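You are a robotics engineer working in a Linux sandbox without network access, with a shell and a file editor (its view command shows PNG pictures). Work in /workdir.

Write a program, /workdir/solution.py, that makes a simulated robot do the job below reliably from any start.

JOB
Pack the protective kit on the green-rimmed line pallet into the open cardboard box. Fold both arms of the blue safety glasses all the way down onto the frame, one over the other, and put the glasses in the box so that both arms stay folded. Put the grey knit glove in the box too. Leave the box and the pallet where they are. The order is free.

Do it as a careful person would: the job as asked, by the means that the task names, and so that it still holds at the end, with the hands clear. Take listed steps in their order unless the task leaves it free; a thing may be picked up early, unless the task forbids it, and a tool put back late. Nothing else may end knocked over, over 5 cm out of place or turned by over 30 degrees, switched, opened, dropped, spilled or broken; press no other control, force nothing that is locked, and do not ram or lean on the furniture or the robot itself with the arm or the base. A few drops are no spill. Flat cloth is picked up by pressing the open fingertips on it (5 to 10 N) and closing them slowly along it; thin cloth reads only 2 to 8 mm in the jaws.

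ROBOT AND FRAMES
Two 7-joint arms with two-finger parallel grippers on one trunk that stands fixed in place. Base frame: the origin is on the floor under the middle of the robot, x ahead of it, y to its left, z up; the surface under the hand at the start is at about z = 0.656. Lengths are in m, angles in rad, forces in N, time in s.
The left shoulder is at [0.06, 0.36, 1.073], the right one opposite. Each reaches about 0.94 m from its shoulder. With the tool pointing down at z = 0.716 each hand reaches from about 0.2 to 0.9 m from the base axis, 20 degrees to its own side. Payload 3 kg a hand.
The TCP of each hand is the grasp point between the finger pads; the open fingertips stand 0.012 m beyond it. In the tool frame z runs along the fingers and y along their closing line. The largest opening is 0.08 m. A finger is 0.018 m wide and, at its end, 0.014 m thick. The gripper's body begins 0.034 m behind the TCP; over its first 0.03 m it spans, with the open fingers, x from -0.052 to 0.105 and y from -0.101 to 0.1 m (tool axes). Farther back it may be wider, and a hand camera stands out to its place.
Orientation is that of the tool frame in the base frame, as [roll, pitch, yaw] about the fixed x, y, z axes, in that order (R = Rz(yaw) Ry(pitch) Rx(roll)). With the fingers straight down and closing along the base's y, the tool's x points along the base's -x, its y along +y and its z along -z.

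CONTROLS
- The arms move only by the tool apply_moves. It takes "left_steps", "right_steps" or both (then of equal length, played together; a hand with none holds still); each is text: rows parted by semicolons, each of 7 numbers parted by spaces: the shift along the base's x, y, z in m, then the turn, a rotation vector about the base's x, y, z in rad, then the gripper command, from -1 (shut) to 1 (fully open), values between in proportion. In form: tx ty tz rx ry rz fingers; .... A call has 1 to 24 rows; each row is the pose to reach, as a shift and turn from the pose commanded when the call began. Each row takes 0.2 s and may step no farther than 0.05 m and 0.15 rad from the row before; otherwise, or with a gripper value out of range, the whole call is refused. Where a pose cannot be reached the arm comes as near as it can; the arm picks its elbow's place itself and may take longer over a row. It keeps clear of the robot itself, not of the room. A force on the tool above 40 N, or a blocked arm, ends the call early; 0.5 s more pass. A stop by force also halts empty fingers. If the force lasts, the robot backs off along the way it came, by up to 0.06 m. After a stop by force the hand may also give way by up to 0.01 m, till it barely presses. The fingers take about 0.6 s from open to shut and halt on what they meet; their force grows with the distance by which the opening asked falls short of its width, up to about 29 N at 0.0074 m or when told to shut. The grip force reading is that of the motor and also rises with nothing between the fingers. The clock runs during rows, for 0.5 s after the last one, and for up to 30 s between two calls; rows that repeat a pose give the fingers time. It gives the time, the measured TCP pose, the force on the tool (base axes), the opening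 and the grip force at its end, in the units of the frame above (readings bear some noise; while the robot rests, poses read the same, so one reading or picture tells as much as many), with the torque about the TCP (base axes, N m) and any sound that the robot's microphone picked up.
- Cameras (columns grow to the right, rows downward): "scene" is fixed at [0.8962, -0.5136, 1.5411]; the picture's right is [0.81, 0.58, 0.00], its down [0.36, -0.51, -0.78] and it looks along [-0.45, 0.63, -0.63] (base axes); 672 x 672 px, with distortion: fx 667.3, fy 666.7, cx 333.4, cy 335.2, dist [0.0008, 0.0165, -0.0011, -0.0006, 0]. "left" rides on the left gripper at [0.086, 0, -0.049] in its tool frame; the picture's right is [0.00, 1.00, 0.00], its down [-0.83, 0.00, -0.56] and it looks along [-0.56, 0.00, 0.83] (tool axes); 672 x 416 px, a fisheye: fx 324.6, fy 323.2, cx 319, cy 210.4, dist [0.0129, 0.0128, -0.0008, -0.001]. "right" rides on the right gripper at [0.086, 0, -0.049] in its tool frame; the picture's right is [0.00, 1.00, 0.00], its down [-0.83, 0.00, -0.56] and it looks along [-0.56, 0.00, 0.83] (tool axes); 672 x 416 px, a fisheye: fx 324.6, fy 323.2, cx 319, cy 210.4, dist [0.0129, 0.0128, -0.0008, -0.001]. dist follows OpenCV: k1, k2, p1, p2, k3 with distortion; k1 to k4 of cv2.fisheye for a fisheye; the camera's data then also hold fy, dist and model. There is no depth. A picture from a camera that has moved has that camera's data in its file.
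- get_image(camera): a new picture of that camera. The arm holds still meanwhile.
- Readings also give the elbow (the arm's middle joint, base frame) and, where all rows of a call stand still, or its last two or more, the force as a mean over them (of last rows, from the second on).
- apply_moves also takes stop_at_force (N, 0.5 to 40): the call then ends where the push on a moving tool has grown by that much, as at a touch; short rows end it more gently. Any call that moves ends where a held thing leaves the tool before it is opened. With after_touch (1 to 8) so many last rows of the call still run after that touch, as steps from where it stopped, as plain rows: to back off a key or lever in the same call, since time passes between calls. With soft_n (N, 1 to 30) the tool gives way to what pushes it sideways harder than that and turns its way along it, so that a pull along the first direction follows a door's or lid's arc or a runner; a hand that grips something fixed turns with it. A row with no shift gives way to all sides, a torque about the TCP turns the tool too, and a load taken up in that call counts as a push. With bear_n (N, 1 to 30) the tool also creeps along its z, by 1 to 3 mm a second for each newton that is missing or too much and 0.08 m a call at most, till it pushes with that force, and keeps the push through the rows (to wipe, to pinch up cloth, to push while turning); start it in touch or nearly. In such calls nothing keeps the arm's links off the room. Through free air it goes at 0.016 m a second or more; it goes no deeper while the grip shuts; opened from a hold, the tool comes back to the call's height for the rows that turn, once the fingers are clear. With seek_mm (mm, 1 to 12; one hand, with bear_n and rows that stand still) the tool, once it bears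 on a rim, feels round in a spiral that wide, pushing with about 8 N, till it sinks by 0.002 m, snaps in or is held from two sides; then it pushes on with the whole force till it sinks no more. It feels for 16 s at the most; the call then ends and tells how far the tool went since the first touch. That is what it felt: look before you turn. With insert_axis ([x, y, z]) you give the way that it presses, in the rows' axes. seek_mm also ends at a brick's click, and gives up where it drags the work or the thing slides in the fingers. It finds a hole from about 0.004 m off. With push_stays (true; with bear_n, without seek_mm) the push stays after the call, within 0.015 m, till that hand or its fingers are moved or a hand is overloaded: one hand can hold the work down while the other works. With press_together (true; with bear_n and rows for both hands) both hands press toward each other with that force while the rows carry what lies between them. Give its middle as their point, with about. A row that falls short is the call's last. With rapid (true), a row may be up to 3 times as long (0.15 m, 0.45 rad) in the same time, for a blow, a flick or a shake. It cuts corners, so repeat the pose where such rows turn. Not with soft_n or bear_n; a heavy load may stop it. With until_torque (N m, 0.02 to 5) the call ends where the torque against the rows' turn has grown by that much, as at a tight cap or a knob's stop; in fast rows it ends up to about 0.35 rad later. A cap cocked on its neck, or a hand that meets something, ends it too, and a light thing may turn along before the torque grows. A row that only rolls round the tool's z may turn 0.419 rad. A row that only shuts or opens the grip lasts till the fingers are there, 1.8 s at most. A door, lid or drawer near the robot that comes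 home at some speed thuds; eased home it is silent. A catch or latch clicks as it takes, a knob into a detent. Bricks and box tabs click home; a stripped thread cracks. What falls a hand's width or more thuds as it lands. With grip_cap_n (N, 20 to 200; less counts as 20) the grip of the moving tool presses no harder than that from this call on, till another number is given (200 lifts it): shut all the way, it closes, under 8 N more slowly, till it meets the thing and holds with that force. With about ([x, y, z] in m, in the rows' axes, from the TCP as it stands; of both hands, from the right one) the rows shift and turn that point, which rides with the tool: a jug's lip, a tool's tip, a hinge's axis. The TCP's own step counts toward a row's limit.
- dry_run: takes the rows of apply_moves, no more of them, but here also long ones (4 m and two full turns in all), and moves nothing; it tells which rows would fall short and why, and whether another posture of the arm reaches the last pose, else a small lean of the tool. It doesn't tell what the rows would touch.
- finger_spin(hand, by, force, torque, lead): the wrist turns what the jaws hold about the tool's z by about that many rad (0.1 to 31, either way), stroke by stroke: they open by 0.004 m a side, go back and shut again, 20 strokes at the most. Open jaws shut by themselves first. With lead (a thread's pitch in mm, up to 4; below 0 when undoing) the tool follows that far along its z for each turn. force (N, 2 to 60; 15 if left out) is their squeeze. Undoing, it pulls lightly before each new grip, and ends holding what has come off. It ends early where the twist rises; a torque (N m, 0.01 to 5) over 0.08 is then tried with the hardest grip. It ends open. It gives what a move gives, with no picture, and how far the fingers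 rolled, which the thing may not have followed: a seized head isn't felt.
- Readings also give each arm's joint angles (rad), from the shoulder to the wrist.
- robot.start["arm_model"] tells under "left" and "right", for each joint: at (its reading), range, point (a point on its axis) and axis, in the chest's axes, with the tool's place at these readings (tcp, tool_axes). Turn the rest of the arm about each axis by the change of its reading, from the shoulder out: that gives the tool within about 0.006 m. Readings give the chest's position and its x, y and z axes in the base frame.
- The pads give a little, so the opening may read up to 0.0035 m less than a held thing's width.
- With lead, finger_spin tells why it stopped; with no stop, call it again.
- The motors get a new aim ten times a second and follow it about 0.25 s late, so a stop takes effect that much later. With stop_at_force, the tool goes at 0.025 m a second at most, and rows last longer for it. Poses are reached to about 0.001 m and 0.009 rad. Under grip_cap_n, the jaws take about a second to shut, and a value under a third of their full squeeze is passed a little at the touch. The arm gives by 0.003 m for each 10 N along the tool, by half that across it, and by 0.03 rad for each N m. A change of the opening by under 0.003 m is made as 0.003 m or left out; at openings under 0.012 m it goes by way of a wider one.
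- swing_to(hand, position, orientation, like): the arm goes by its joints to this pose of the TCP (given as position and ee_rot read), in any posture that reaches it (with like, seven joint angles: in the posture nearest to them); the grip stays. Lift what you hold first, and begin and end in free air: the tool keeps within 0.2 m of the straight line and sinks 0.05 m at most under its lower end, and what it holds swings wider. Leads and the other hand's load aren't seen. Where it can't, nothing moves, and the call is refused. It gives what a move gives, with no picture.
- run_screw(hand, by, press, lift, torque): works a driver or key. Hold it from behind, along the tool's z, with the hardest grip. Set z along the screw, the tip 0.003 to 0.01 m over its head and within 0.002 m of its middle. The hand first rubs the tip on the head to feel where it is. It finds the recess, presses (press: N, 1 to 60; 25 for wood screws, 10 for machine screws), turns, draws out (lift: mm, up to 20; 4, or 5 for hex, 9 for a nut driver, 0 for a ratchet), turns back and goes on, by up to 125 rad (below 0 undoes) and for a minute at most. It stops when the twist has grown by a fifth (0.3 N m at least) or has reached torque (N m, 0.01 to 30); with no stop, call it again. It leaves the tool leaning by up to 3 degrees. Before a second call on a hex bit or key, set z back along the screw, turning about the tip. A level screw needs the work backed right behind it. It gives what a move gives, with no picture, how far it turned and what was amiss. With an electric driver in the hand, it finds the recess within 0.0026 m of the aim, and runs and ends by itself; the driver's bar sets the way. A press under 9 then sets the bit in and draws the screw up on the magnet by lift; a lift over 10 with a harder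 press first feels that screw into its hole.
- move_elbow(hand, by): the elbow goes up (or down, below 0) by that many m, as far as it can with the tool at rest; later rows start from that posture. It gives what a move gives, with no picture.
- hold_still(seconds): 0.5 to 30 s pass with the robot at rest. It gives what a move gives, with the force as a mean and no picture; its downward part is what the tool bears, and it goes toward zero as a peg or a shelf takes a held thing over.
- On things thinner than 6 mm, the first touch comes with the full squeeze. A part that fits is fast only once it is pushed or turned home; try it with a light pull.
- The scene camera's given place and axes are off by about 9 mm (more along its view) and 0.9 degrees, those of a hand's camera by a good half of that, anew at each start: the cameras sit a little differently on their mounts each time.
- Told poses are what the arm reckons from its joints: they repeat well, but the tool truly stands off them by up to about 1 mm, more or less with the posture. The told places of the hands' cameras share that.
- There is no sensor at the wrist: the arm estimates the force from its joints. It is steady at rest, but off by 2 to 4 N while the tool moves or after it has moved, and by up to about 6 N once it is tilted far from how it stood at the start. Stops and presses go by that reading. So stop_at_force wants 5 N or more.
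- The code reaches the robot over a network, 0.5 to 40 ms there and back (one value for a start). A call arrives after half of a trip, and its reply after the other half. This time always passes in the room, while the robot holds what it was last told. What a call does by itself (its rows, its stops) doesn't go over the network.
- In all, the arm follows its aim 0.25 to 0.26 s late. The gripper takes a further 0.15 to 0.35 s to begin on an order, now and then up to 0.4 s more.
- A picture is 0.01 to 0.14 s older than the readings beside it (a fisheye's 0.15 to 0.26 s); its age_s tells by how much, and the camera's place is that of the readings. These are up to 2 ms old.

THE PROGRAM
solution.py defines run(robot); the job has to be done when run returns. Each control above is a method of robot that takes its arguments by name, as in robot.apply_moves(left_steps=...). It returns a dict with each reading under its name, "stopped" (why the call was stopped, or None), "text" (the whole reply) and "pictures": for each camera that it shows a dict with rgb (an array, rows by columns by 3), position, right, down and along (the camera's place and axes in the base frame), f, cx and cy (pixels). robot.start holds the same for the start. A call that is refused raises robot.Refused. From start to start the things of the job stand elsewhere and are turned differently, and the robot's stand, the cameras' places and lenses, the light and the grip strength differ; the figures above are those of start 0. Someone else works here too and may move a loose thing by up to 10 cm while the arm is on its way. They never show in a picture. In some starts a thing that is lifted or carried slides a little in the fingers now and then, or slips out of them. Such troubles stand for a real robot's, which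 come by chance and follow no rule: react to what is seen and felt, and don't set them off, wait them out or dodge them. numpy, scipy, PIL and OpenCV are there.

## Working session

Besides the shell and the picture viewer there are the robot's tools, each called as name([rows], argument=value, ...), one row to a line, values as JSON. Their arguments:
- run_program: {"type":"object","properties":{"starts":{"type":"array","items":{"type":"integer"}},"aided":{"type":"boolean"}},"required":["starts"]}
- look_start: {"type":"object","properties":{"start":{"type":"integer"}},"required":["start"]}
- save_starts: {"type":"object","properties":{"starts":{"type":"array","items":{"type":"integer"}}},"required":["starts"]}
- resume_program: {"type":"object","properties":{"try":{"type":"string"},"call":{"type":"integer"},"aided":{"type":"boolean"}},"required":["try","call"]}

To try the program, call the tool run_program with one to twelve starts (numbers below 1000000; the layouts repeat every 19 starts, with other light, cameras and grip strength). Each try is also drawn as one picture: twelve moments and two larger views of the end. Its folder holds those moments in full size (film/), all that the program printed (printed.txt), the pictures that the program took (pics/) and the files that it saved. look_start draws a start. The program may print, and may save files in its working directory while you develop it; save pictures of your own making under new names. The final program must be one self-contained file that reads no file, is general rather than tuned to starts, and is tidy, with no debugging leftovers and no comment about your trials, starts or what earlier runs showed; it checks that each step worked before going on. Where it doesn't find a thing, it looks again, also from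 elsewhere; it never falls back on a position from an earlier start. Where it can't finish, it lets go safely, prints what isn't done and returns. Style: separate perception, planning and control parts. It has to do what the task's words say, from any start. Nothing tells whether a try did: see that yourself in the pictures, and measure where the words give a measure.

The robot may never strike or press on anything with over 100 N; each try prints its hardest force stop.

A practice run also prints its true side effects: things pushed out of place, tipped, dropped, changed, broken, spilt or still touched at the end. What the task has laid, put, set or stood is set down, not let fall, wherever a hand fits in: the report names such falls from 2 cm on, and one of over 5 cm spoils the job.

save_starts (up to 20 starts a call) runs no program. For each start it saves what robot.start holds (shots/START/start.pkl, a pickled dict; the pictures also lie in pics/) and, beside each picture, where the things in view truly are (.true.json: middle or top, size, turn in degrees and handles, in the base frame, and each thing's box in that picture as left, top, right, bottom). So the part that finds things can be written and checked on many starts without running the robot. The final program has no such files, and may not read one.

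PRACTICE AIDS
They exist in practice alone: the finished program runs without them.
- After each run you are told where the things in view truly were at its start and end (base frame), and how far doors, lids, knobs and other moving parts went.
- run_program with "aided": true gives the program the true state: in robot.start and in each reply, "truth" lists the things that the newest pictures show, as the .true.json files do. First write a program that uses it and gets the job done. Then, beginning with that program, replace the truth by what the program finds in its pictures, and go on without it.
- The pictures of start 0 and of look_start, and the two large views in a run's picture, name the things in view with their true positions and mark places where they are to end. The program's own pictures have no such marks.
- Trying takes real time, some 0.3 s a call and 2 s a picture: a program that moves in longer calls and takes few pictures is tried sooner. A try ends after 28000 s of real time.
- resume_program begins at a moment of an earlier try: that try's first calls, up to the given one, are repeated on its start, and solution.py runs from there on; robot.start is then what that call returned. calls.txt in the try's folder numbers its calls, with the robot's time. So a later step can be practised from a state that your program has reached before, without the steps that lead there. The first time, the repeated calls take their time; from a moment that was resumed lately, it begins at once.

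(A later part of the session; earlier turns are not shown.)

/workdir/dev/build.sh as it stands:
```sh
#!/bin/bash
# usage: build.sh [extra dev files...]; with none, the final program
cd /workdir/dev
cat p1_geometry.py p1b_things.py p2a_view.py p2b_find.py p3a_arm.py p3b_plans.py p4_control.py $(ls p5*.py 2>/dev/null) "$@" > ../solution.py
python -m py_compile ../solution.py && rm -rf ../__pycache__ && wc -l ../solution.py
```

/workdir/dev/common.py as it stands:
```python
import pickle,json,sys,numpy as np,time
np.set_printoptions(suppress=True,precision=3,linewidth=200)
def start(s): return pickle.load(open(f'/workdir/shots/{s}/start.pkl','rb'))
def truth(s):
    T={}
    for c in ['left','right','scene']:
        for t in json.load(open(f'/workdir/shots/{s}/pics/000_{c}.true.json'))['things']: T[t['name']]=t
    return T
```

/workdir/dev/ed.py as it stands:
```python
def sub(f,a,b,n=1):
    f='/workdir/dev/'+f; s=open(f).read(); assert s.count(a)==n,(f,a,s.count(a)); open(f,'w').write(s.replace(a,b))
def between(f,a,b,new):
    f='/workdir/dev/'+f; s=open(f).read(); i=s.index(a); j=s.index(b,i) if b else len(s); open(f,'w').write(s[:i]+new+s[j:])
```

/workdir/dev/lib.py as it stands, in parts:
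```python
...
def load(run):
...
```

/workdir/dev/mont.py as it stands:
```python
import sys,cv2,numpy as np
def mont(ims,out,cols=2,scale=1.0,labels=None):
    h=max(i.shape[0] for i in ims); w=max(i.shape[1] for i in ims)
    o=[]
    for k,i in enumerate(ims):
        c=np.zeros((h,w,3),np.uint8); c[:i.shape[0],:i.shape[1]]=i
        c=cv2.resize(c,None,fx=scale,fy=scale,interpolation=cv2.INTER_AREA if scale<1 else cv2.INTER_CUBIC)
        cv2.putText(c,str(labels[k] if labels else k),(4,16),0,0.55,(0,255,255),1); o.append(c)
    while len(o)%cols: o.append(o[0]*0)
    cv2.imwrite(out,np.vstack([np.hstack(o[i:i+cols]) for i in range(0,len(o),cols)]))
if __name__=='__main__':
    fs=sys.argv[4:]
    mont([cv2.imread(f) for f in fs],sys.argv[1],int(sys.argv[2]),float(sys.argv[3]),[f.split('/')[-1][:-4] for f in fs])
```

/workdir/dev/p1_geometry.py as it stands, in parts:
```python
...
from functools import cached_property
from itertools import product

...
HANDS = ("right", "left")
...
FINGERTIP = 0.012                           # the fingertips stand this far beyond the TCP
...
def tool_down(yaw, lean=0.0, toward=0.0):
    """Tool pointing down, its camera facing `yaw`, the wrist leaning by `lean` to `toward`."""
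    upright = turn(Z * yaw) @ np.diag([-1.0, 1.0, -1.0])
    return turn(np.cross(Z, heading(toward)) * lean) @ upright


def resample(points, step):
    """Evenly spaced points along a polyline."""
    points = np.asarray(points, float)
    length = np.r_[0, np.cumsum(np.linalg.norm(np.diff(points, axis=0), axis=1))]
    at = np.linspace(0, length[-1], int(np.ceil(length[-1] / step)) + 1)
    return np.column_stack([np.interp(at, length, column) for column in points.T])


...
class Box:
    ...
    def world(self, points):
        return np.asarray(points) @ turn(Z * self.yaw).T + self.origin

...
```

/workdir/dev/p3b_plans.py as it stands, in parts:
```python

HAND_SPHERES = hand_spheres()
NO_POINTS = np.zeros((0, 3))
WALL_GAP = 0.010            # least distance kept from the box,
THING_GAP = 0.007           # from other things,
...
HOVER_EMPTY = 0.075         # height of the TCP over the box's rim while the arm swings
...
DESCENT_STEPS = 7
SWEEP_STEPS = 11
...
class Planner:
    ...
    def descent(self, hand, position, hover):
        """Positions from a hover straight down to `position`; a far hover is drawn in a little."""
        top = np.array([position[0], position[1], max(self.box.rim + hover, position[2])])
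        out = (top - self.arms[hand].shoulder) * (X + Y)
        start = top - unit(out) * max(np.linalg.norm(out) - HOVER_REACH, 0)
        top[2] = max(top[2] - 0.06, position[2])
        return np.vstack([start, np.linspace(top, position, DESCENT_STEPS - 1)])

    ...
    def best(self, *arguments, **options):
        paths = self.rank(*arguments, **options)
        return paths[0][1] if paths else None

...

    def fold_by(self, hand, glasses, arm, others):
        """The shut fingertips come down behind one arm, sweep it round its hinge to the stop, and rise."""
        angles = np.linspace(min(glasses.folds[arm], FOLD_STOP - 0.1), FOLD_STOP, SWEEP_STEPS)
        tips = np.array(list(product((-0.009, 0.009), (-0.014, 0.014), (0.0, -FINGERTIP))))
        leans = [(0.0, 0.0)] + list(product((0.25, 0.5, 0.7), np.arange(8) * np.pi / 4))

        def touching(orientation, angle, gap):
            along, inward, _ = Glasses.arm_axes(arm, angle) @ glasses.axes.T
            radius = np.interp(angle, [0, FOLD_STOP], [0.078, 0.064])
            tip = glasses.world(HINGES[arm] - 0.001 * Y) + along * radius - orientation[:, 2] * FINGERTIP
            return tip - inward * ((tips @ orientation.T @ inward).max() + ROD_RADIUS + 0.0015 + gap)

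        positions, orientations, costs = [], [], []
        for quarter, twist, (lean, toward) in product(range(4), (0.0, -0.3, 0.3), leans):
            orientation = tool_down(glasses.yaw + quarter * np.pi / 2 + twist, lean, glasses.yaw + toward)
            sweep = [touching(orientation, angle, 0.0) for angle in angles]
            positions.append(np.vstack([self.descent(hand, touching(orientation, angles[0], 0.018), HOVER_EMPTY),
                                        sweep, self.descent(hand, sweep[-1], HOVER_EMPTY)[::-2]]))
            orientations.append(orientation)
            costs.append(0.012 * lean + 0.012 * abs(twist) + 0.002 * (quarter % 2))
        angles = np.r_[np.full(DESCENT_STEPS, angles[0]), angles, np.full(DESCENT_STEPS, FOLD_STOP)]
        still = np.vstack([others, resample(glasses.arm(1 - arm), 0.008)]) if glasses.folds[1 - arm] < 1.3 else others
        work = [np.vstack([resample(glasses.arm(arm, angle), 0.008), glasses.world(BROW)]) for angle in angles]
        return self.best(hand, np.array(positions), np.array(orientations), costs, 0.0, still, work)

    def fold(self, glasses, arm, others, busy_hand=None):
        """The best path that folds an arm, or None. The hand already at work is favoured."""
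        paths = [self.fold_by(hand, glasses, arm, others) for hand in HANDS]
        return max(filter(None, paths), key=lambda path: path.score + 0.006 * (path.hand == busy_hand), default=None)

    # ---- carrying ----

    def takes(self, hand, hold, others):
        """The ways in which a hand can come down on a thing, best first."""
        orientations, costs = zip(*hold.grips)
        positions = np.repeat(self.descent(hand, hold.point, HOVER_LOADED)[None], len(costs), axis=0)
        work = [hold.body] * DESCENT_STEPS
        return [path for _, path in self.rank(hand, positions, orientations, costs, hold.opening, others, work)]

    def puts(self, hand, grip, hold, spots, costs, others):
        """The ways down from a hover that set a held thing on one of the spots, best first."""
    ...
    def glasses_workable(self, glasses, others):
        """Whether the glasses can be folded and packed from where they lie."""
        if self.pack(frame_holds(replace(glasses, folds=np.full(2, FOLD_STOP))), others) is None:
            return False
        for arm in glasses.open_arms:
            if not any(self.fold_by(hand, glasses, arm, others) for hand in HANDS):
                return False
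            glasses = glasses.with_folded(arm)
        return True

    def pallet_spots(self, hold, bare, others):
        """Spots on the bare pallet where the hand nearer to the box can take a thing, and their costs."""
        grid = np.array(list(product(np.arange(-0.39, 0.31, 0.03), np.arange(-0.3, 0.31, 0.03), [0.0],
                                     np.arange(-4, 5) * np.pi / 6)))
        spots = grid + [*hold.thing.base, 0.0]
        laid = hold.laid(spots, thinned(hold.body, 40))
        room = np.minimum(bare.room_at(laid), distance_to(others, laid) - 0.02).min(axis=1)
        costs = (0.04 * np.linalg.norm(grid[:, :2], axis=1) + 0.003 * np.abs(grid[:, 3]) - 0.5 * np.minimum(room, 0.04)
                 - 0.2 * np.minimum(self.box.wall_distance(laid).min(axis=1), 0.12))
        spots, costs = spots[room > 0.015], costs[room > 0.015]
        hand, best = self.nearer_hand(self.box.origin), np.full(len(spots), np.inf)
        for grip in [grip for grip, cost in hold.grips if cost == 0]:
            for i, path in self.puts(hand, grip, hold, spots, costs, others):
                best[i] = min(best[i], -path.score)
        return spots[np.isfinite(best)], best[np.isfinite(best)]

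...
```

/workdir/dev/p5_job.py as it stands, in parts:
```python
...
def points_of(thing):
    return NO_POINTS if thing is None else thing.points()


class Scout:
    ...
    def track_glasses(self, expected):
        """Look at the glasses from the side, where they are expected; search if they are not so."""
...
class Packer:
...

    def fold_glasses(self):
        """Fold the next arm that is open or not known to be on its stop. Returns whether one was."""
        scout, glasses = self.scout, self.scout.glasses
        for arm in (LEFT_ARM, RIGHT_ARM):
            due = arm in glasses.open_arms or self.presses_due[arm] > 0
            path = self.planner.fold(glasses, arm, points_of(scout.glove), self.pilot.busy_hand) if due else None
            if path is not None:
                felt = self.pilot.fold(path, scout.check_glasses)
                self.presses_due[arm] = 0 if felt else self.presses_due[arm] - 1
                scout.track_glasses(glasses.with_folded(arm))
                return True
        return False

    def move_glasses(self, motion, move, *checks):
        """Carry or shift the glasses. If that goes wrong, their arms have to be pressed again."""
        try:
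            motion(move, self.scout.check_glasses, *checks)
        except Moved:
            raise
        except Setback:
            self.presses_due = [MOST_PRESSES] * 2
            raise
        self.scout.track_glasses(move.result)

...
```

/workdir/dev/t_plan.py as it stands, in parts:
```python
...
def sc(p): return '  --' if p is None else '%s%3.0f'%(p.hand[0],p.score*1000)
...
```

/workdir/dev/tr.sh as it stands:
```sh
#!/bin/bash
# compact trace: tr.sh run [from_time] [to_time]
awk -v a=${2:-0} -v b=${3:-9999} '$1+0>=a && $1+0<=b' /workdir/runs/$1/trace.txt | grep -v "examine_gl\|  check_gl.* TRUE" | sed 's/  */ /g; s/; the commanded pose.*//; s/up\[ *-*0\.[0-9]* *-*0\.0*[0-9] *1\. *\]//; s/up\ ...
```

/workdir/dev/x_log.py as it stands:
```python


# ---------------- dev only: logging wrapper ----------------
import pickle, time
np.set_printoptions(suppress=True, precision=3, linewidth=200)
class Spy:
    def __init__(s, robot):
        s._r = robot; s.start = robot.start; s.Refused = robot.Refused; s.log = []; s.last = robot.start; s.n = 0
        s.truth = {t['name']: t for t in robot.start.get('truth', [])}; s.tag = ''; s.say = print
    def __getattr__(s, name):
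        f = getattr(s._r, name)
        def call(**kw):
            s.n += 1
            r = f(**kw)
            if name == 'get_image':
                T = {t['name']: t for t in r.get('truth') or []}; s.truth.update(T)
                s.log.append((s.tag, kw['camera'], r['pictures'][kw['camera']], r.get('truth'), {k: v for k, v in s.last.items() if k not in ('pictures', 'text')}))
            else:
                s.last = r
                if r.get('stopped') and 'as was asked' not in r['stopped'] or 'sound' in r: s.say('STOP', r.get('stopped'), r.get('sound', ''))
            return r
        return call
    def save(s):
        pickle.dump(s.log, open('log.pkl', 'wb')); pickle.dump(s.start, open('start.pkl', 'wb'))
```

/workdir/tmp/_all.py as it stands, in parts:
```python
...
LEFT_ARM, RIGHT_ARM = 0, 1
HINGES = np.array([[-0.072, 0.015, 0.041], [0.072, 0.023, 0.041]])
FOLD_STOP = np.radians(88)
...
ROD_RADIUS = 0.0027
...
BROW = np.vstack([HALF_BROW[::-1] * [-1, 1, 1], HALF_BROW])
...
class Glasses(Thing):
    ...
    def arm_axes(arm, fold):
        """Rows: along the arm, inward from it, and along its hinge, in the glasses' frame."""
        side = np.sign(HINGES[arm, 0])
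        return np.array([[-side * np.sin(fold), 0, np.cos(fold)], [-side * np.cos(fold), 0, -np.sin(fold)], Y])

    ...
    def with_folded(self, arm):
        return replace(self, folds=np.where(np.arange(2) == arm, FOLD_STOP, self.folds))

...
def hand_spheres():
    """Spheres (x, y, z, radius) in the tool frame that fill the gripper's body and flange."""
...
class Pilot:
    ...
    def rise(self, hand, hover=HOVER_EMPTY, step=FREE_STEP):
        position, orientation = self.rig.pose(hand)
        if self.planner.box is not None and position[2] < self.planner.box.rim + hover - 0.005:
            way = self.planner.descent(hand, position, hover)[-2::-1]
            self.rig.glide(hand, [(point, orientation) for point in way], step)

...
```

```bash
cd /workdir; for r in runs/013_start*; do echo $r; dev/tr.sh $(basename $r) | grep -E ">fold|feel|track_glasses" | awk '/>carry/{exit} {print}' | sed 's/G\[.*\] y[-0-9]* *f/f/; s/TRUE.*tilt/tilt/' | head -16 | cut -c1-100; done
```

```text
runs/013_start0
 45.7 #35 >fold r[[ 0.471 -0.151 1.035] s17]
 59.2 #43 feel False left0.0002 F[1.1, 0.7, 1.5] w0.0000 clr187
 68.2 #45 feel True left0.0057 F[0.7, 1.7, 2.6] w0.0000 clr79
 78.5 #51 track_glasses off1mm/-2d f[87.7 -0.7] tilt0 f[88.0, 0.0] pic11
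 78.5 #51 >fold r[[ 0.465 -0.133 1.035] s-1]
 90.0 #59 feel False left0.0005 F[0.4, 0.3, 2.1] w0.0000 clr14
 98.4 #61 feel True left0.0076 F[-0.6, 1.2, 3.6] w0.0000 clr51
108.1 #67 track_glasses off2mm/0d f[87.5 87.3] tilt0 f[88.0, 88.0] pic14
125.8 #76 feel False left0.0006 F[2.6, -0.2, 0.3] w0.0701 clr111
145.5 #84 feel False left0.0010 F[2.6, 1.6, 0.7] w0.0376 clr24
156.2 #91 track_glasses off2mm/2d f[88. 88.3] tilt0 f[88.0, 88.0] pic18
170.0 #99 feel False left0.0004 F[2.3, -0.3, 0.6] w0.0796 clr14
190.0 #107 feel False left0.0004 F[2.3, -0.3, 1.1] w0.0079 clr17
207.6 #118 track_glasses off0mm/-0d f[87.7 88.1] tilt0 f[88.0, 88.0] pic23
runs/013_start12
 67.5 #51 feel False left0.0005 F[-0.3, -0.3, 0.1] w0.0400 clr44
 75.5 #55 feel False left0.0007 F[-1.7, -1.2, 0.2] w0.0048 clr155
 84.2 #62 track_glasses off9mm/2d f[-0.1 -0. ] tilt0 f[0.0, 0.0] pic13
 84.2 #62 >fold r[[ 0.499 -0.108 1.035] s17]
 97.5 #70 feel False left0.0004 F[0.8, 0.1, 0.5] w0.0000 clr35
105.5 #72 feel True left0.0083 F[-0.6, 0.1, 2.1] w0.0000 clr85
115.4 #78 track_glasses off1mm/-0d f[86. -0.6] tilt0 f[88.0, 0.0] pic16
115.4 #78 >fold r[[ 0.519 -0.11 1.035] s20]
127.3 #86 feel False left0.0002 F[-1.2, 0.6, 0.9] w0.0000 clr152
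136.3 #88 feel True left0.0084 F[1.0, 1.8, 1.6] w0.0000 clr100
146.0 #94 track_glasses off1mm/1d f[87.5 86.5] tilt0 f[88.0, 88.0] pic19
164.5 #103 feel False left0.0007 F[1.1, -1.8, 0.4] w0.0700 clr26
185.5 #111 feel False left0.0007 F[-0.6, -0.2, 1.5] w0.0374 clr28
196.6 #118 track_glasses off5mm/0d f[88.1 80.2] tilt0 f[88.0, 88.0] pic23
210.5 #126 feel False left0.0005 F[-0.4, -1.5, 1.2] w0.0801 clr53
235.3 #134 feel False left0.0010 F[-0.5, -1.1, 2.2] w0.0022 clr23
runs/013_start13
 45.4 #35 >fold r[[ 0.481 -0.205 1.035] s17]
 58.8 #43 feel False left0.0006 F[-0.7, -0.8, -0.1] w0.0000 clr216
 68.0 #45 feel True left0.0055 F[-0.5, -0.7, 1.3] w0.0000 clr111
 77.8 #51 track_glasses off1mm/-2d f[87.1 -0.2] tilt0 f[88.0, 0.0] pic11
 77.8 #51 >fold r[[ 0.473 -0.179 1.035] s7]
 91.4 #59 feel False left0.0005 F[-1.1, 0.4, -1.0] w0.0000 clr27
101.7 #61 feel False left0.0010 F[-0.3, 1.1, 3.0] w0.0000 clr106
112.7 #67 track_glasses off1mm/-1d f[87.6 87. ] tilt0 f[88.0, 88.0] pic14
112.7 #67 >fold r[[ 0.48 -0.181 1.035] s20]
125.7 #75 feel False left0.0006 F[-0.4, 0.6, -0.4] w0.0000 clr98
132.5 #77 feel True left0.0084 F[-0.7, 0.1, -0.3] w0.0000 clr100
142.3 #83 track_glasses off1mm/0d f[87.7 87.1] tilt0 f[88.0, 88.0] pic17
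161.4 #92 feel False left0.0005 F[-1.5, -0.6, 0.1] w0.0700 clr115
180.1 #100 feel False left0.0005 F[1.4, 0.3, 0.4] w0.0376 clr21
190.9 #107 track_glasses off3mm/3d f[90.1 87.3] tilt0 f[88.0, 88.0] pic21
206.9 #116 feel False left0.0007 F[1.4, -0.9, -0.6] w0.0796 clr36
runs/013_start15
 46.6 #35 >fold r[[0.397 0.009 1.035] s17]
 60.9 #43 feel False left0.0008 F[0.5, -0.3, -1.6] w0.0000 clr30
 70.3 #45 feel True left0.0058 F[0.2, -1.5, 0.9] w0.0000 clr45
 80.2 #51 track_glasses off1mm/-1d f[87.7 -0.4] tilt0 f[88.0, 0.0] pic11
 80.2 #51 >fold r[[0.384 0.023 1.035] s20]
 92.0 #59 feel False left0.0002 F[-0.7, 0.2, -0.8] w0.0000 clr59
100.3 #61 feel True left0.0081 F[-0.5, -0.1, -0.7] w0.0000 clr44
109.8 #67 track_glasses off1mm/1d f[87.9 87.2] tilt0 f[88.0, 88.0] pic14
127.6 #76 feel False left0.0003 F[-0.7, 1.5, 1.8] w0.0700 clr32
147.2 #84 feel False left0.0008 F[-1.8, 0.3, 1.1] w0.0375 clr14
158.3 #91 track_glasses off3mm/-0d f[89.7 89.1] tilt0 f[88.0, 88.0] pic18
182.7 #108 feel False left0.0005 F[0.8, 0.2, -0.7] w0.0801 clr25
194.4 #112 feel False left0.0032 F[0.4, 0.6, 7.2] w0.0081 clr39
225.5 #132 feel False left0.0007 F[-0.6, 0.6, 1.8] w0.0801 clr39
244.8 #140 feel False left0.0008 F[-1.9, -0.3, 4.7] w0.0067 clr17
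257.6 #151 track_glasses off2mm/0d f[89.6 86.8] tilt0 f[88.0, 88.0] pic29
runs/013_start18
 49.6 #35 >fold r[[ 0.413 -0.057 1.035] s17]
 65.2 #43 feel False left0.0004 F[-0.9, -1.1, -0.2] w0.0000 clr49
 74.3 #45 feel True left0.0061 F[0.9, -2.7, 2.0] w0.0000 clr107
 84.3 #51 track_glasses off1mm/-0d f[88. 0.1] tilt0 f[88.0, 0.0] pic11
 84.3 #51 >fold r[[ 0.395 -0.052 1.035] s20]
 96.2 #59 feel False left0.0003 F[-3.8, 1.0, -0.7] w0.0000 clr195
104.5 #61 feel True left0.0084 F[-2.7, -0.9, 0.3] w0.0000 clr124
114.0 #67 track_glasses off1mm/1d f[87.5 87.6] tilt0 f[88.0, 88.0] pic14
130.3 #76 feel False left0.0006 F[-2.4, -0.4, 1.3] w0.0700 clr62
150.4 #84 feel False left0.0007 F[-1.1, 1.2, 1.2] w0.0374 clr20
161.2 #91 track_glasses off4mm/1d f[87.2 88.5] tilt0 f[88.0, 88.0] pic18
186.2 #108 feel False left0.0004 F[-2.9, -0.3, -0.4] w0.0801 clr22
198.0 #112 feel True left0.0053 F[-3.2, -1.2, 4.4] w0.0070 clr100
227.7 #132 feel False left0.0005 F[0.2, 0.3, 1.0] w0.0801 clr127
249.5 #140 feel False left0.0005 F[-0.7, 0.3, 0.9] w0.0073 clr17
269.0 #151 track_glasses off2mm/-1d f[85.9 90.1] tilt0 f[88.0, 88.0] pic29
runs/013_start4
 46.7 #35 >fold l[[ 0.419 -0.131 1.035] s14]
 61.3 #44 feel False left0.0005 F[0.2, 0.4, 4.0] w0.0000 clr83
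 71.5 #46 feel False left0.0016 F[-2.1, 0.4, 7.8] w0.0000 clr41
 85.4 #52 track_glasses off1mm/-2d f[86.3 0.3] tilt0 f[88.0, 0.0] pic11
 85.4 #52 >fold l[[ 0.414 -0.132 1.035] s14]
102.3 #60 feel False left0.0005 F[-0.9, 1.8, 4.3] w0.0000 clr35
110.7 #62 feel True left0.0031 F[-0.9, 3.8, 4.9] w0.0000 clr36
124.8 #68 track_glasses off1mm/-0d f[86.1 0. ] tilt0 f[88.0, 0.0] pic14
124.8 #68 >fold l[[ 0.431 -0.119 1.035] s3]
135.3 #76 feel False left0.0003 F[0.3, 0.4, 5.2] w0.0000 clr29
144.8 #78 feel True left0.0052 F[-0.8, 0.1, 5.9] w0.0000 clr61
154.2 #84 track_glasses off3mm/3d f[87.5 83.5] tilt0 f[88.0, 84.4] pic17
176.1 #93 feel False left0.0005 F[0.4, 0.0, 3.3] w0.0699 clr29
196.0 #101 feel False left0.0002 F[0.6, 1.6, 2.1] w0.0375 clr25
236.8 #132 track_glasses off3mm/0d f[89.8 85.6] tilt0 f[88.0, 84.8] pic27
254.3 #141 feel False left0.0003 F[-1.2, 0.8, 3.2] w0.0797 clr33
runs/013_start7
 51.9 #35 >fold r[[ 0.343 -0.135 1.035] s12]
 63.8 #43 feel False left0.0008 F[0.6, 1.6, 1.7] w0.0000 clr100
 71.8 #45 feel True left0.0077 F[0.4, 0.4, 3.2] w0.0000 clr31
 84.7 #51 track_glasses off0mm/-1d f[87.1 -0.3] tilt0 f[88.0, 0.0] pic11
 84.7 #51 >fold r[[ 0.321 -0.119 1.035] s15]
100.0 #59 feel False left0.0004 F[-1.1, -1.0, 0.0] w0.0000 clr99
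108.5 #61 feel True left0.0066 F[-1.3, -0.9, 2.3] w0.0000 clr60
120.7 #67 track_glasses off1mm/3d f[88.3 86.9] tilt0 f[88.0, 87.5] pic14
140.6 #76 feel False left0.0008 F[0.5, 1.1, -2.0] w0.0698 clr30
160.9 #84 feel False left0.0009 F[-0.6, -1.0, -2.8] w0.0374 clr18
195.8 #110 track_glasses off5mm/2d f[89.1 88.9] tilt0 f[88.0, 88.0] pic23
212.4 #119 feel False left0.0004 F[-0.8, -0.5, 2.3] w0.0799 clr42
233.0 #127 feel False left0.0049 F[0.0, 0.2, 7.9] w0.0022 clr26
252.6 #139 track_glasses off2mm/0d f[89.2 86.2] tilt0 f[88.0, 88.0] pic28
runs/013_start8
 45.4 #35 >fold r[[ 0.54 -0.242 1.035] s17]
 60.3 #43 feel False left0.0010 F[2.8, -1.9, 3.0] w0.0000 clr181
 70.4 #45 feel True left0.0057 F[2.1, -0.2, 4.9] w0.0000 clr159
 80.6 #51 track_glasses off1mm/0d f[87.7 -0.2] tilt0 f[88.0, 0.0] pic11
 80.6 #51 >fold r[[ 0.52 -0.244 1.035] s20]
 93.3 #59 feel False left0.0006 F[2.4, -0.6, 2.4] w0.0000 clr140
101.7 #61 feel True left0.0081 F[3.3, -1.0, 1.8] w0.0000 clr150
111.5 #67 track_glasses off1mm/1d f[87.3 87.9] tilt0 f[88.0, 88.0] pic14
128.1 #75 feel False left0.0007 F[1.4, -0.2, 1.3] w0.0700 clr128
146.3 #83 feel False left0.0006 F[1.7, -1.2, 3.3] w0.0375 clr21
157.4 #90 track_glasses off3mm/3d f[89.6 87.9] tilt0 f[88.0, 88.0] pic18
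170.5 #98 feel False left0.0006 F[1.0, -0.7, 1.0] w0.0795 clr81
191.2 #108 feel False left0.0005 F[1.7, -0.3, 0.9] w0.0077 clr28
210.2 #120 track_glasses off3mm/-0d f[88.4 90.3] tilt0 f[88.0, 88.0] pic23
```

```bash
cd /workdir/dev; cat t_plan.py; cat > t_y.py <<'E'
from lib import *
for run in ('013_start4','013_start13','013_start7','013_start0'):
    S,C,V=load(run)
    for i,v in enumerate(V):
        if v.tag=='check_glasses' and v.r[v.name+'_position'][2]<0.99 and v.r[v.name+'_gripper_width']<0.01:
            R=Rotation.from_euler('xyz',v.r[v.name+'_ee_rot']).as_matrix()
            print(run,i,v.name,'wrist dir in uvw',(-R[:,2]@v.G.axes).round(2),'closing',(R[:,1]@v.G.axes).round(2),np.degrees(v.G.folds).round())
E
python t_y.py
```

```text
from lib import *
def sc(p): return '  --' if p is None else '%s%3.0f'%(p.hand[0],p.score*1000)
ims=[]
def px(p): return np.rint(np.column_stack([(0.55-p[:,1])*320,(1.05-p[:,0])*320])).astype(np.int32)
def dG(im,G,col): cv2.polylines(im,[px(G.world(BROW))],False,col,2); cv2.polylines(im,[px(G.world(LENS_EDGES[:12]))],False,col,1); cv2.circle(im,tuple(px(G.world(HINGES))[0]),3,(0,0,255),-1)
def dg(im,gl,col): cv2.polylines(im,[px(gl.world(gl.outline()))],True,col,1)
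class Bare:
    def room_at(s,p): return np.minimum(-rectangle_distance(p[...,:2]-[.6,0.06],np.array([.31,.39])),np.linalg.norm(p[...,:2]-[.375,-.19],axis=-1)-.03)
for s in (map(int,sys.argv[1:]) if sys.argv[1:] else range(19)):
    d=start(s); T=truth(s); P=Planner(d); P.wall_gap=float(__import__("os").environ.get("GAP",WALL_GAP)); P.box=B=true_box(T); G=true_glasses(T)
    gl=Glove(np.r_[np.array(T['knit glove']['centre'][:2])+[-.0755,.0555],.72],turn(Z*np.radians(-38.5)))
    im=np.full((290,310,3),60,np.uint8); cv2.polylines(im,[px(B.corners(BOX_FLAPS,0)),px(B.corners(BOX_INNER,0))],True,(80,160,220),1); dG(im,G,(255,100,50)); dg(im,gl,(200,200,200))
    t0=time.time(); line=f'{s:2d}'; oth=gl.points()
    def ms(m): return 'FAIL' if m is None else sc(m.take)+sc(m.put)
    if not P.glasses_workable(G,oth):
        H=[arm_hold(G,a) for a in(0,1)]+frame_holds(G)
        m=P.make_room(H,H[-2],Bare(),oth,lambda g:P.glasses_workable(g,oth)); line+=' SHIFT '+ms(m)
        if m: G=m.result; dG(im,G,(0,255,255))
    line+=' fold '+sc(P.fold(G,0,oth))+sc(P.fold(G.with_folded(0),1,oth)); F=replace(G,folds=np.full(2,FOLD_STOP)); t1=time.time()
    H=frame_holds(F); m=P.pack(H,oth,wrist_hold(gl)); line+=' | glasses '+ms(m)+('L' if m and m.hold is H[0] else 'R'); t2=time.time()
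    if m: F=m.result; dG(im,F,(0,255,0))
    oth=F.points(); r=P.pack([wrist_hold(gl)],oth); line+=' | glove '+ms(r)
    if r is None or (r.put.score<-.03 and r.put.hand=='right'):
        m=P.make_room([wrist_hold(gl),finger_hold(gl)],wrist_hold(gl),Bare(),oth,lambda g:P.pack([wrist_hold(g)],oth) is not None)
        line+=' SHIFT '+('f' if m and m.hold.carry_lift<.03 else 'w')+ms(m)
        if m: gl=m.result; dg(im,gl,(0,255,255)); r=P.pack([wrist_hold(gl)],oth); line+=' then '+ms(r)
    if r: dg(im,r.result,(0,255,0))
    print(line,'t %.1f %.1f %.1f'%(t1-t0,t2-t1,time.time()-t2)); ims.append(im)
mont(ims,'/workdir/tmp/lay.png',5)
013_start4 9 left wrist dir in uvw [ 0.   -0.48  0.88] closing [-0.    0.88  0.48] [-0. -0.]
013_start4 12 left wrist dir in uvw [-0.34 -0.33  0.88] closing [-0.06  0.94  0.33] [86.  0.]
013_start4 15 left wrist dir in uvw [-0.   -0.64  0.77] closing [-0.95 -0.23 -0.19] [86.  0.]
013_start13 9 right wrist dir in uvw [-0.18 -0.17  0.97] closing [-0.02  0.98  0.17] [-1. -0.]
013_start13 12 right wrist dir in uvw [0.   0.64 0.77] closing [-0.    0.77 -0.64] [87. -0.]
013_start13 15 right wrist dir in uvw [-0.01 -0.01  1.  ] closing [0.   1.   0.01] [88. 87.]
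013_start7 9 right wrist dir in uvw [-0.64 -0.01  0.77] closing [-0.   -1.   -0.01] [-0. -1.]
013_start7 12 right wrist dir in uvw [ 0.18 -0.18  0.97] closing [ 0.98  0.01 -0.18] [87. -0.]
013_start0 9 right wrist dir in uvw [-0.17 -0.17  0.97] closing [-0.02  0.98  0.17] [ 0. -0.]
013_start0 12 right wrist dir in uvw [-0.25 -0.    0.97] closing [-0.  1.  0.] [88. -1.]
```

```bash
cd /workdir/dev; cat ed.py; python - <<'E'
from ed import *
between('p3b_plans.py','    def fold_by(self','    # ---- carrying ----','''    def fold_by(self, hand, glasses, arm, others):
        """The shut fingertips come down behind one arm, sweep it round its hinge to the stop, and rise."""
        angles = np.linspace(min(glasses.folds[arm], FOLD_STOP - 0.1), FOLD_STOP, SWEEP_STEPS)
        other_is_down = glasses.folds[1 - arm] > 1.3
        to_other = glasses.axes[:, 1] * np.sign(HINGES[1 - arm, 1] - HINGES[arm, 1])

        def touching(orientation, angle, gap):
            along, inward, hinge = Glasses.arm_axes(arm, angle) @ glasses.axes.T
            radius = np.interp(angle, [0, FOLD_STOP], [0.078, 0.064])
            tip = glasses.world(HINGES[arm] - 0.001 * Y) + along * radius - orientation[:, 2] * FINGERTIP
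            bulk = SHUT_FINGERTIPS @ orientation.T
            return tip - inward * ((bulk[np.abs(bulk @ hinge) < ROD_RADIUS] @ inward).max() + ROD_RADIUS + 0.001 + gap)

        positions, orientations, costs = [], [], []
        leans = [(0.0, 0.0)] + list(product((0.25, 0.5, 0.7), np.arange(8) * np.pi / 4))
        for quarter, twist, (lean, toward) in product(range(4), (0.0, -0.3, 0.3), leans):
            orientation = tool_down(glasses.yaw + quarter * np.pi / 2 + twist, lean, glasses.yaw + toward)
            dip = other_is_down * max(-orientation[:, 2] @ to_other, 0)     # the low edge would land on the other arm
            if dip < 0.2:
                sweep = [touching(orientation, angle, 0.0) for angle in angles]
                positions.append(np.vstack([self.descent(hand, touching(orientation, angles[0], 0.018), HOVER_EMPTY),
                                            sweep, self.descent(hand, sweep[-1], HOVER_EMPTY)[::-2]]))
                orientations.append(orientation)
                costs.append(0.012 * lean + 0.012 * abs(twist) + 0.002 * (quarter % 2) + 0.04 * dip)
        angles = np.r_[np.full(DESCENT_STEPS, angles[0]), angles, np.full(DESCENT_STEPS, FOLD_STOP)]
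        still = others if other_is_down else np.vstack([others, resample(glasses.arm(1 - arm), 0.008)])
        work = [np.vstack([resample(glasses.arm(arm, angle), 0.008), glasses.world(BROW)]) for angle in angles]
        return self.best(hand, np.array(positions), np.array(orientations), costs, 0.0, still, work)

    def fold_in_turn(self, glasses, arms, others, busy_hand=None):
        """Paths that fold the arms in this order, as far as that can be done. The hand at work is favoured."""
        paths = []
        for arm in arms:
            choice = [path for hand in HANDS if (path := self.fold_by(hand, glasses, arm, others))]
            if not choice:
                break
            paths.append(max(choice, key=lambda path: path.score + 0.006 * (path.hand == busy_hand)))
            glasses, busy_hand = glasses.with_folded(arm), paths[-1].hand
        return paths

    def next_fold(self, glasses, arms, others, busy_hand):
        """The one of `arms` that is best folded first and its path, or None."""
        plans = [(order[0], paths) for order in permutations(arms)
                 if (paths := self.fold_in_turn(glasses, order, others, busy_hand))]
        if not plans:
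            return None
        arm, paths = max(plans, key=lambda plan: sum(1 + path.score for path in plan[1]))
        return arm, paths[0]

''')
between('p3b_plans.py','        for arm in glasses.open_arms:\n            if not any','    def pallet_spots','''        return any(len(self.fold_in_turn(glasses, order, others)) == len(order)
                   for order in permutations(glasses.open_arms))

''')
sub('p3b_plans.py','HAND_SPHERES = hand_spheres()\n','''HAND_SPHERES = hand_spheres()
SHUT_FINGERTIPS = 0.001 * np.array(list(product(range(-9, 10, 2), range(-14, 15, 2), range(-12, 1, 2))))
''')
sub('p1_geometry.py','from itertools import product','from itertools import permutations, product')
between('p5_job.py','    def fold_glasses(self)','    def move_glasses','''    def fold_glasses(self):
        """Fold an arm that is open or not known to be on its stop. Returns whether one was."""
        scout, glasses = self.scout, self.scout.glasses
        due = [arm for arm in (LEFT_ARM, RIGHT_ARM) if arm in glasses.open_arms or self.presses_due[arm] > 0]
        plan = self.planner.next_fold(glasses, due, points_of(scout.glove), self.pilot.busy_hand)
        if plan is None:
            return False
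        arm, path = plan
        felt = self.pilot.fold(path, scout.check_glasses)
        self.presses_due[arm] = 0 if felt else self.presses_due[arm] - 1
        scout.track_glasses(glasses.with_folded(arm))
        return True

''')
sub('t_plan.py',"line+=' fold '+sc(P.fold(G,0,oth))+sc(P.fold(G.with_folded(0),1,oth));","line+=' fold '+' / '.join(''.join(sc(p) for p in P.fold_in_turn(G,o,oth)) for o in((0,1),(1,0)));")
E
python t_plan.py
```

```text
def sub(f,a,b,n=1):
    f='/workdir/dev/'+f; s=open(f).read(); assert s.count(a)==n,(f,a,s.count(a)); open(f,'w').write(s.replace(a,b))
def between(f,a,b,new):
    f='/workdir/dev/'+f; s=open(f).read(); i=s.index(a); j=s.index(b,i) if b else len(s); open(f,'w').write(s[:i]+new+s[j:])
 0 fold r 17r  1 / r-11r 20 | glasses l 17l 23L | glove l  2l  9 t 3.7 1.6 0.2
 1 fold r 17r 20 / l 11l 20 | glasses l 20l  4L | glove FAIL SHIFT wr 14r 79 then l 20l  9 t 4.1 1.4 1.6
 2 fold r 10r 18 / r 17r 13 | glasses r-15r 22R | glove r 20r 11 t 3.2 3.0 0.4
 3 fold r 17r  3 / r  6r 18 | glasses l 17l-55L | glove FAIL SHIFT wr 20r 77 then l 20l-63 t 3.7 0.9 1.8
 4 fold l 14 / r -3l 14 | glasses r 17r 21L | glove r 14r  7 t 4.2 3.3 0.4
 5 fold r  3r 18 / r 17r  0 | glasses r  2r -4R | glove FAIL SHIFT fr 20r 78 then l 20l  8 t 3.4 1.4 1.6
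 6 fold r 17r 20 / l 17l 16 | glasses l  2l  7R | glove FAIL SHIFT wr 10r 75 then l 20l  8 t 4.6 1.9 1.5
 7 fold l 17l 20 / l 17l 17 | glasses l 16l 22L | glove r 14r 12 t 4.8 1.8 0.2
 8 fold r 17r 20 / l 17l 16 | glasses r 17r 18L | glove r 20r  6 t 4.5 3.3 0.4
 9 fold r 17r 17 / l 17l 20 | glasses l 17l 14L | glove r 11r  5 t 4.9 3.2 0.1
10 fold  / r 17r -1 | glasses r  2r  2R | glove r 16r-36 SHIFT wr 19r 74 then l 20l  1 t 3.6 2.2 1.7
11 fold l  2 / r-14l  2 | glasses l 13l 18L | glove r 20r  5 t 4.0 3.8 0.4
12 fold r-10r 12 / r 10r-10 | glasses l  2l 25R | glove l 20l  8 t 3.1 2.7 0.5
13 fold r 17r  9 / r  4r 20 | glasses l 17l  1L | glove r 14r-10 t 3.7 1.9 0.1
14 fold r 17r 16 / l 17l 17 | glasses r 17r 19L | glove r 20r  6 t 4.7 3.5 0.3
15 fold r 17r 20 / l 16l 18 | glasses l  2l -2R | glove r  8r-98 SHIFT wr  8r 58 then l 18l  7 t 4.9 2.3 1.4
16 fold l 17l 20 / l 17l 20 | glasses l 17l 21L | glove l 20l 12 t 5.1 3.3 0.5
17 fold r 17 / r  5r 17 | glasses l 17l 19L | glove l 20l  6 t 4.5 3.2 0.5
18 fold r 17r 20 / l 17l 20 | glasses l 17l -5L | glove FAIL SHIFT wr 14r 64 then l 17l 12 t 4.9 1.5 1.8
```

```bash
cd /workdir; dev/build.sh x_log.py x_trace.py; python -c "import ast;ast.parse(open('solution.py').read())"
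```

```text
1902 ../solution.py
```

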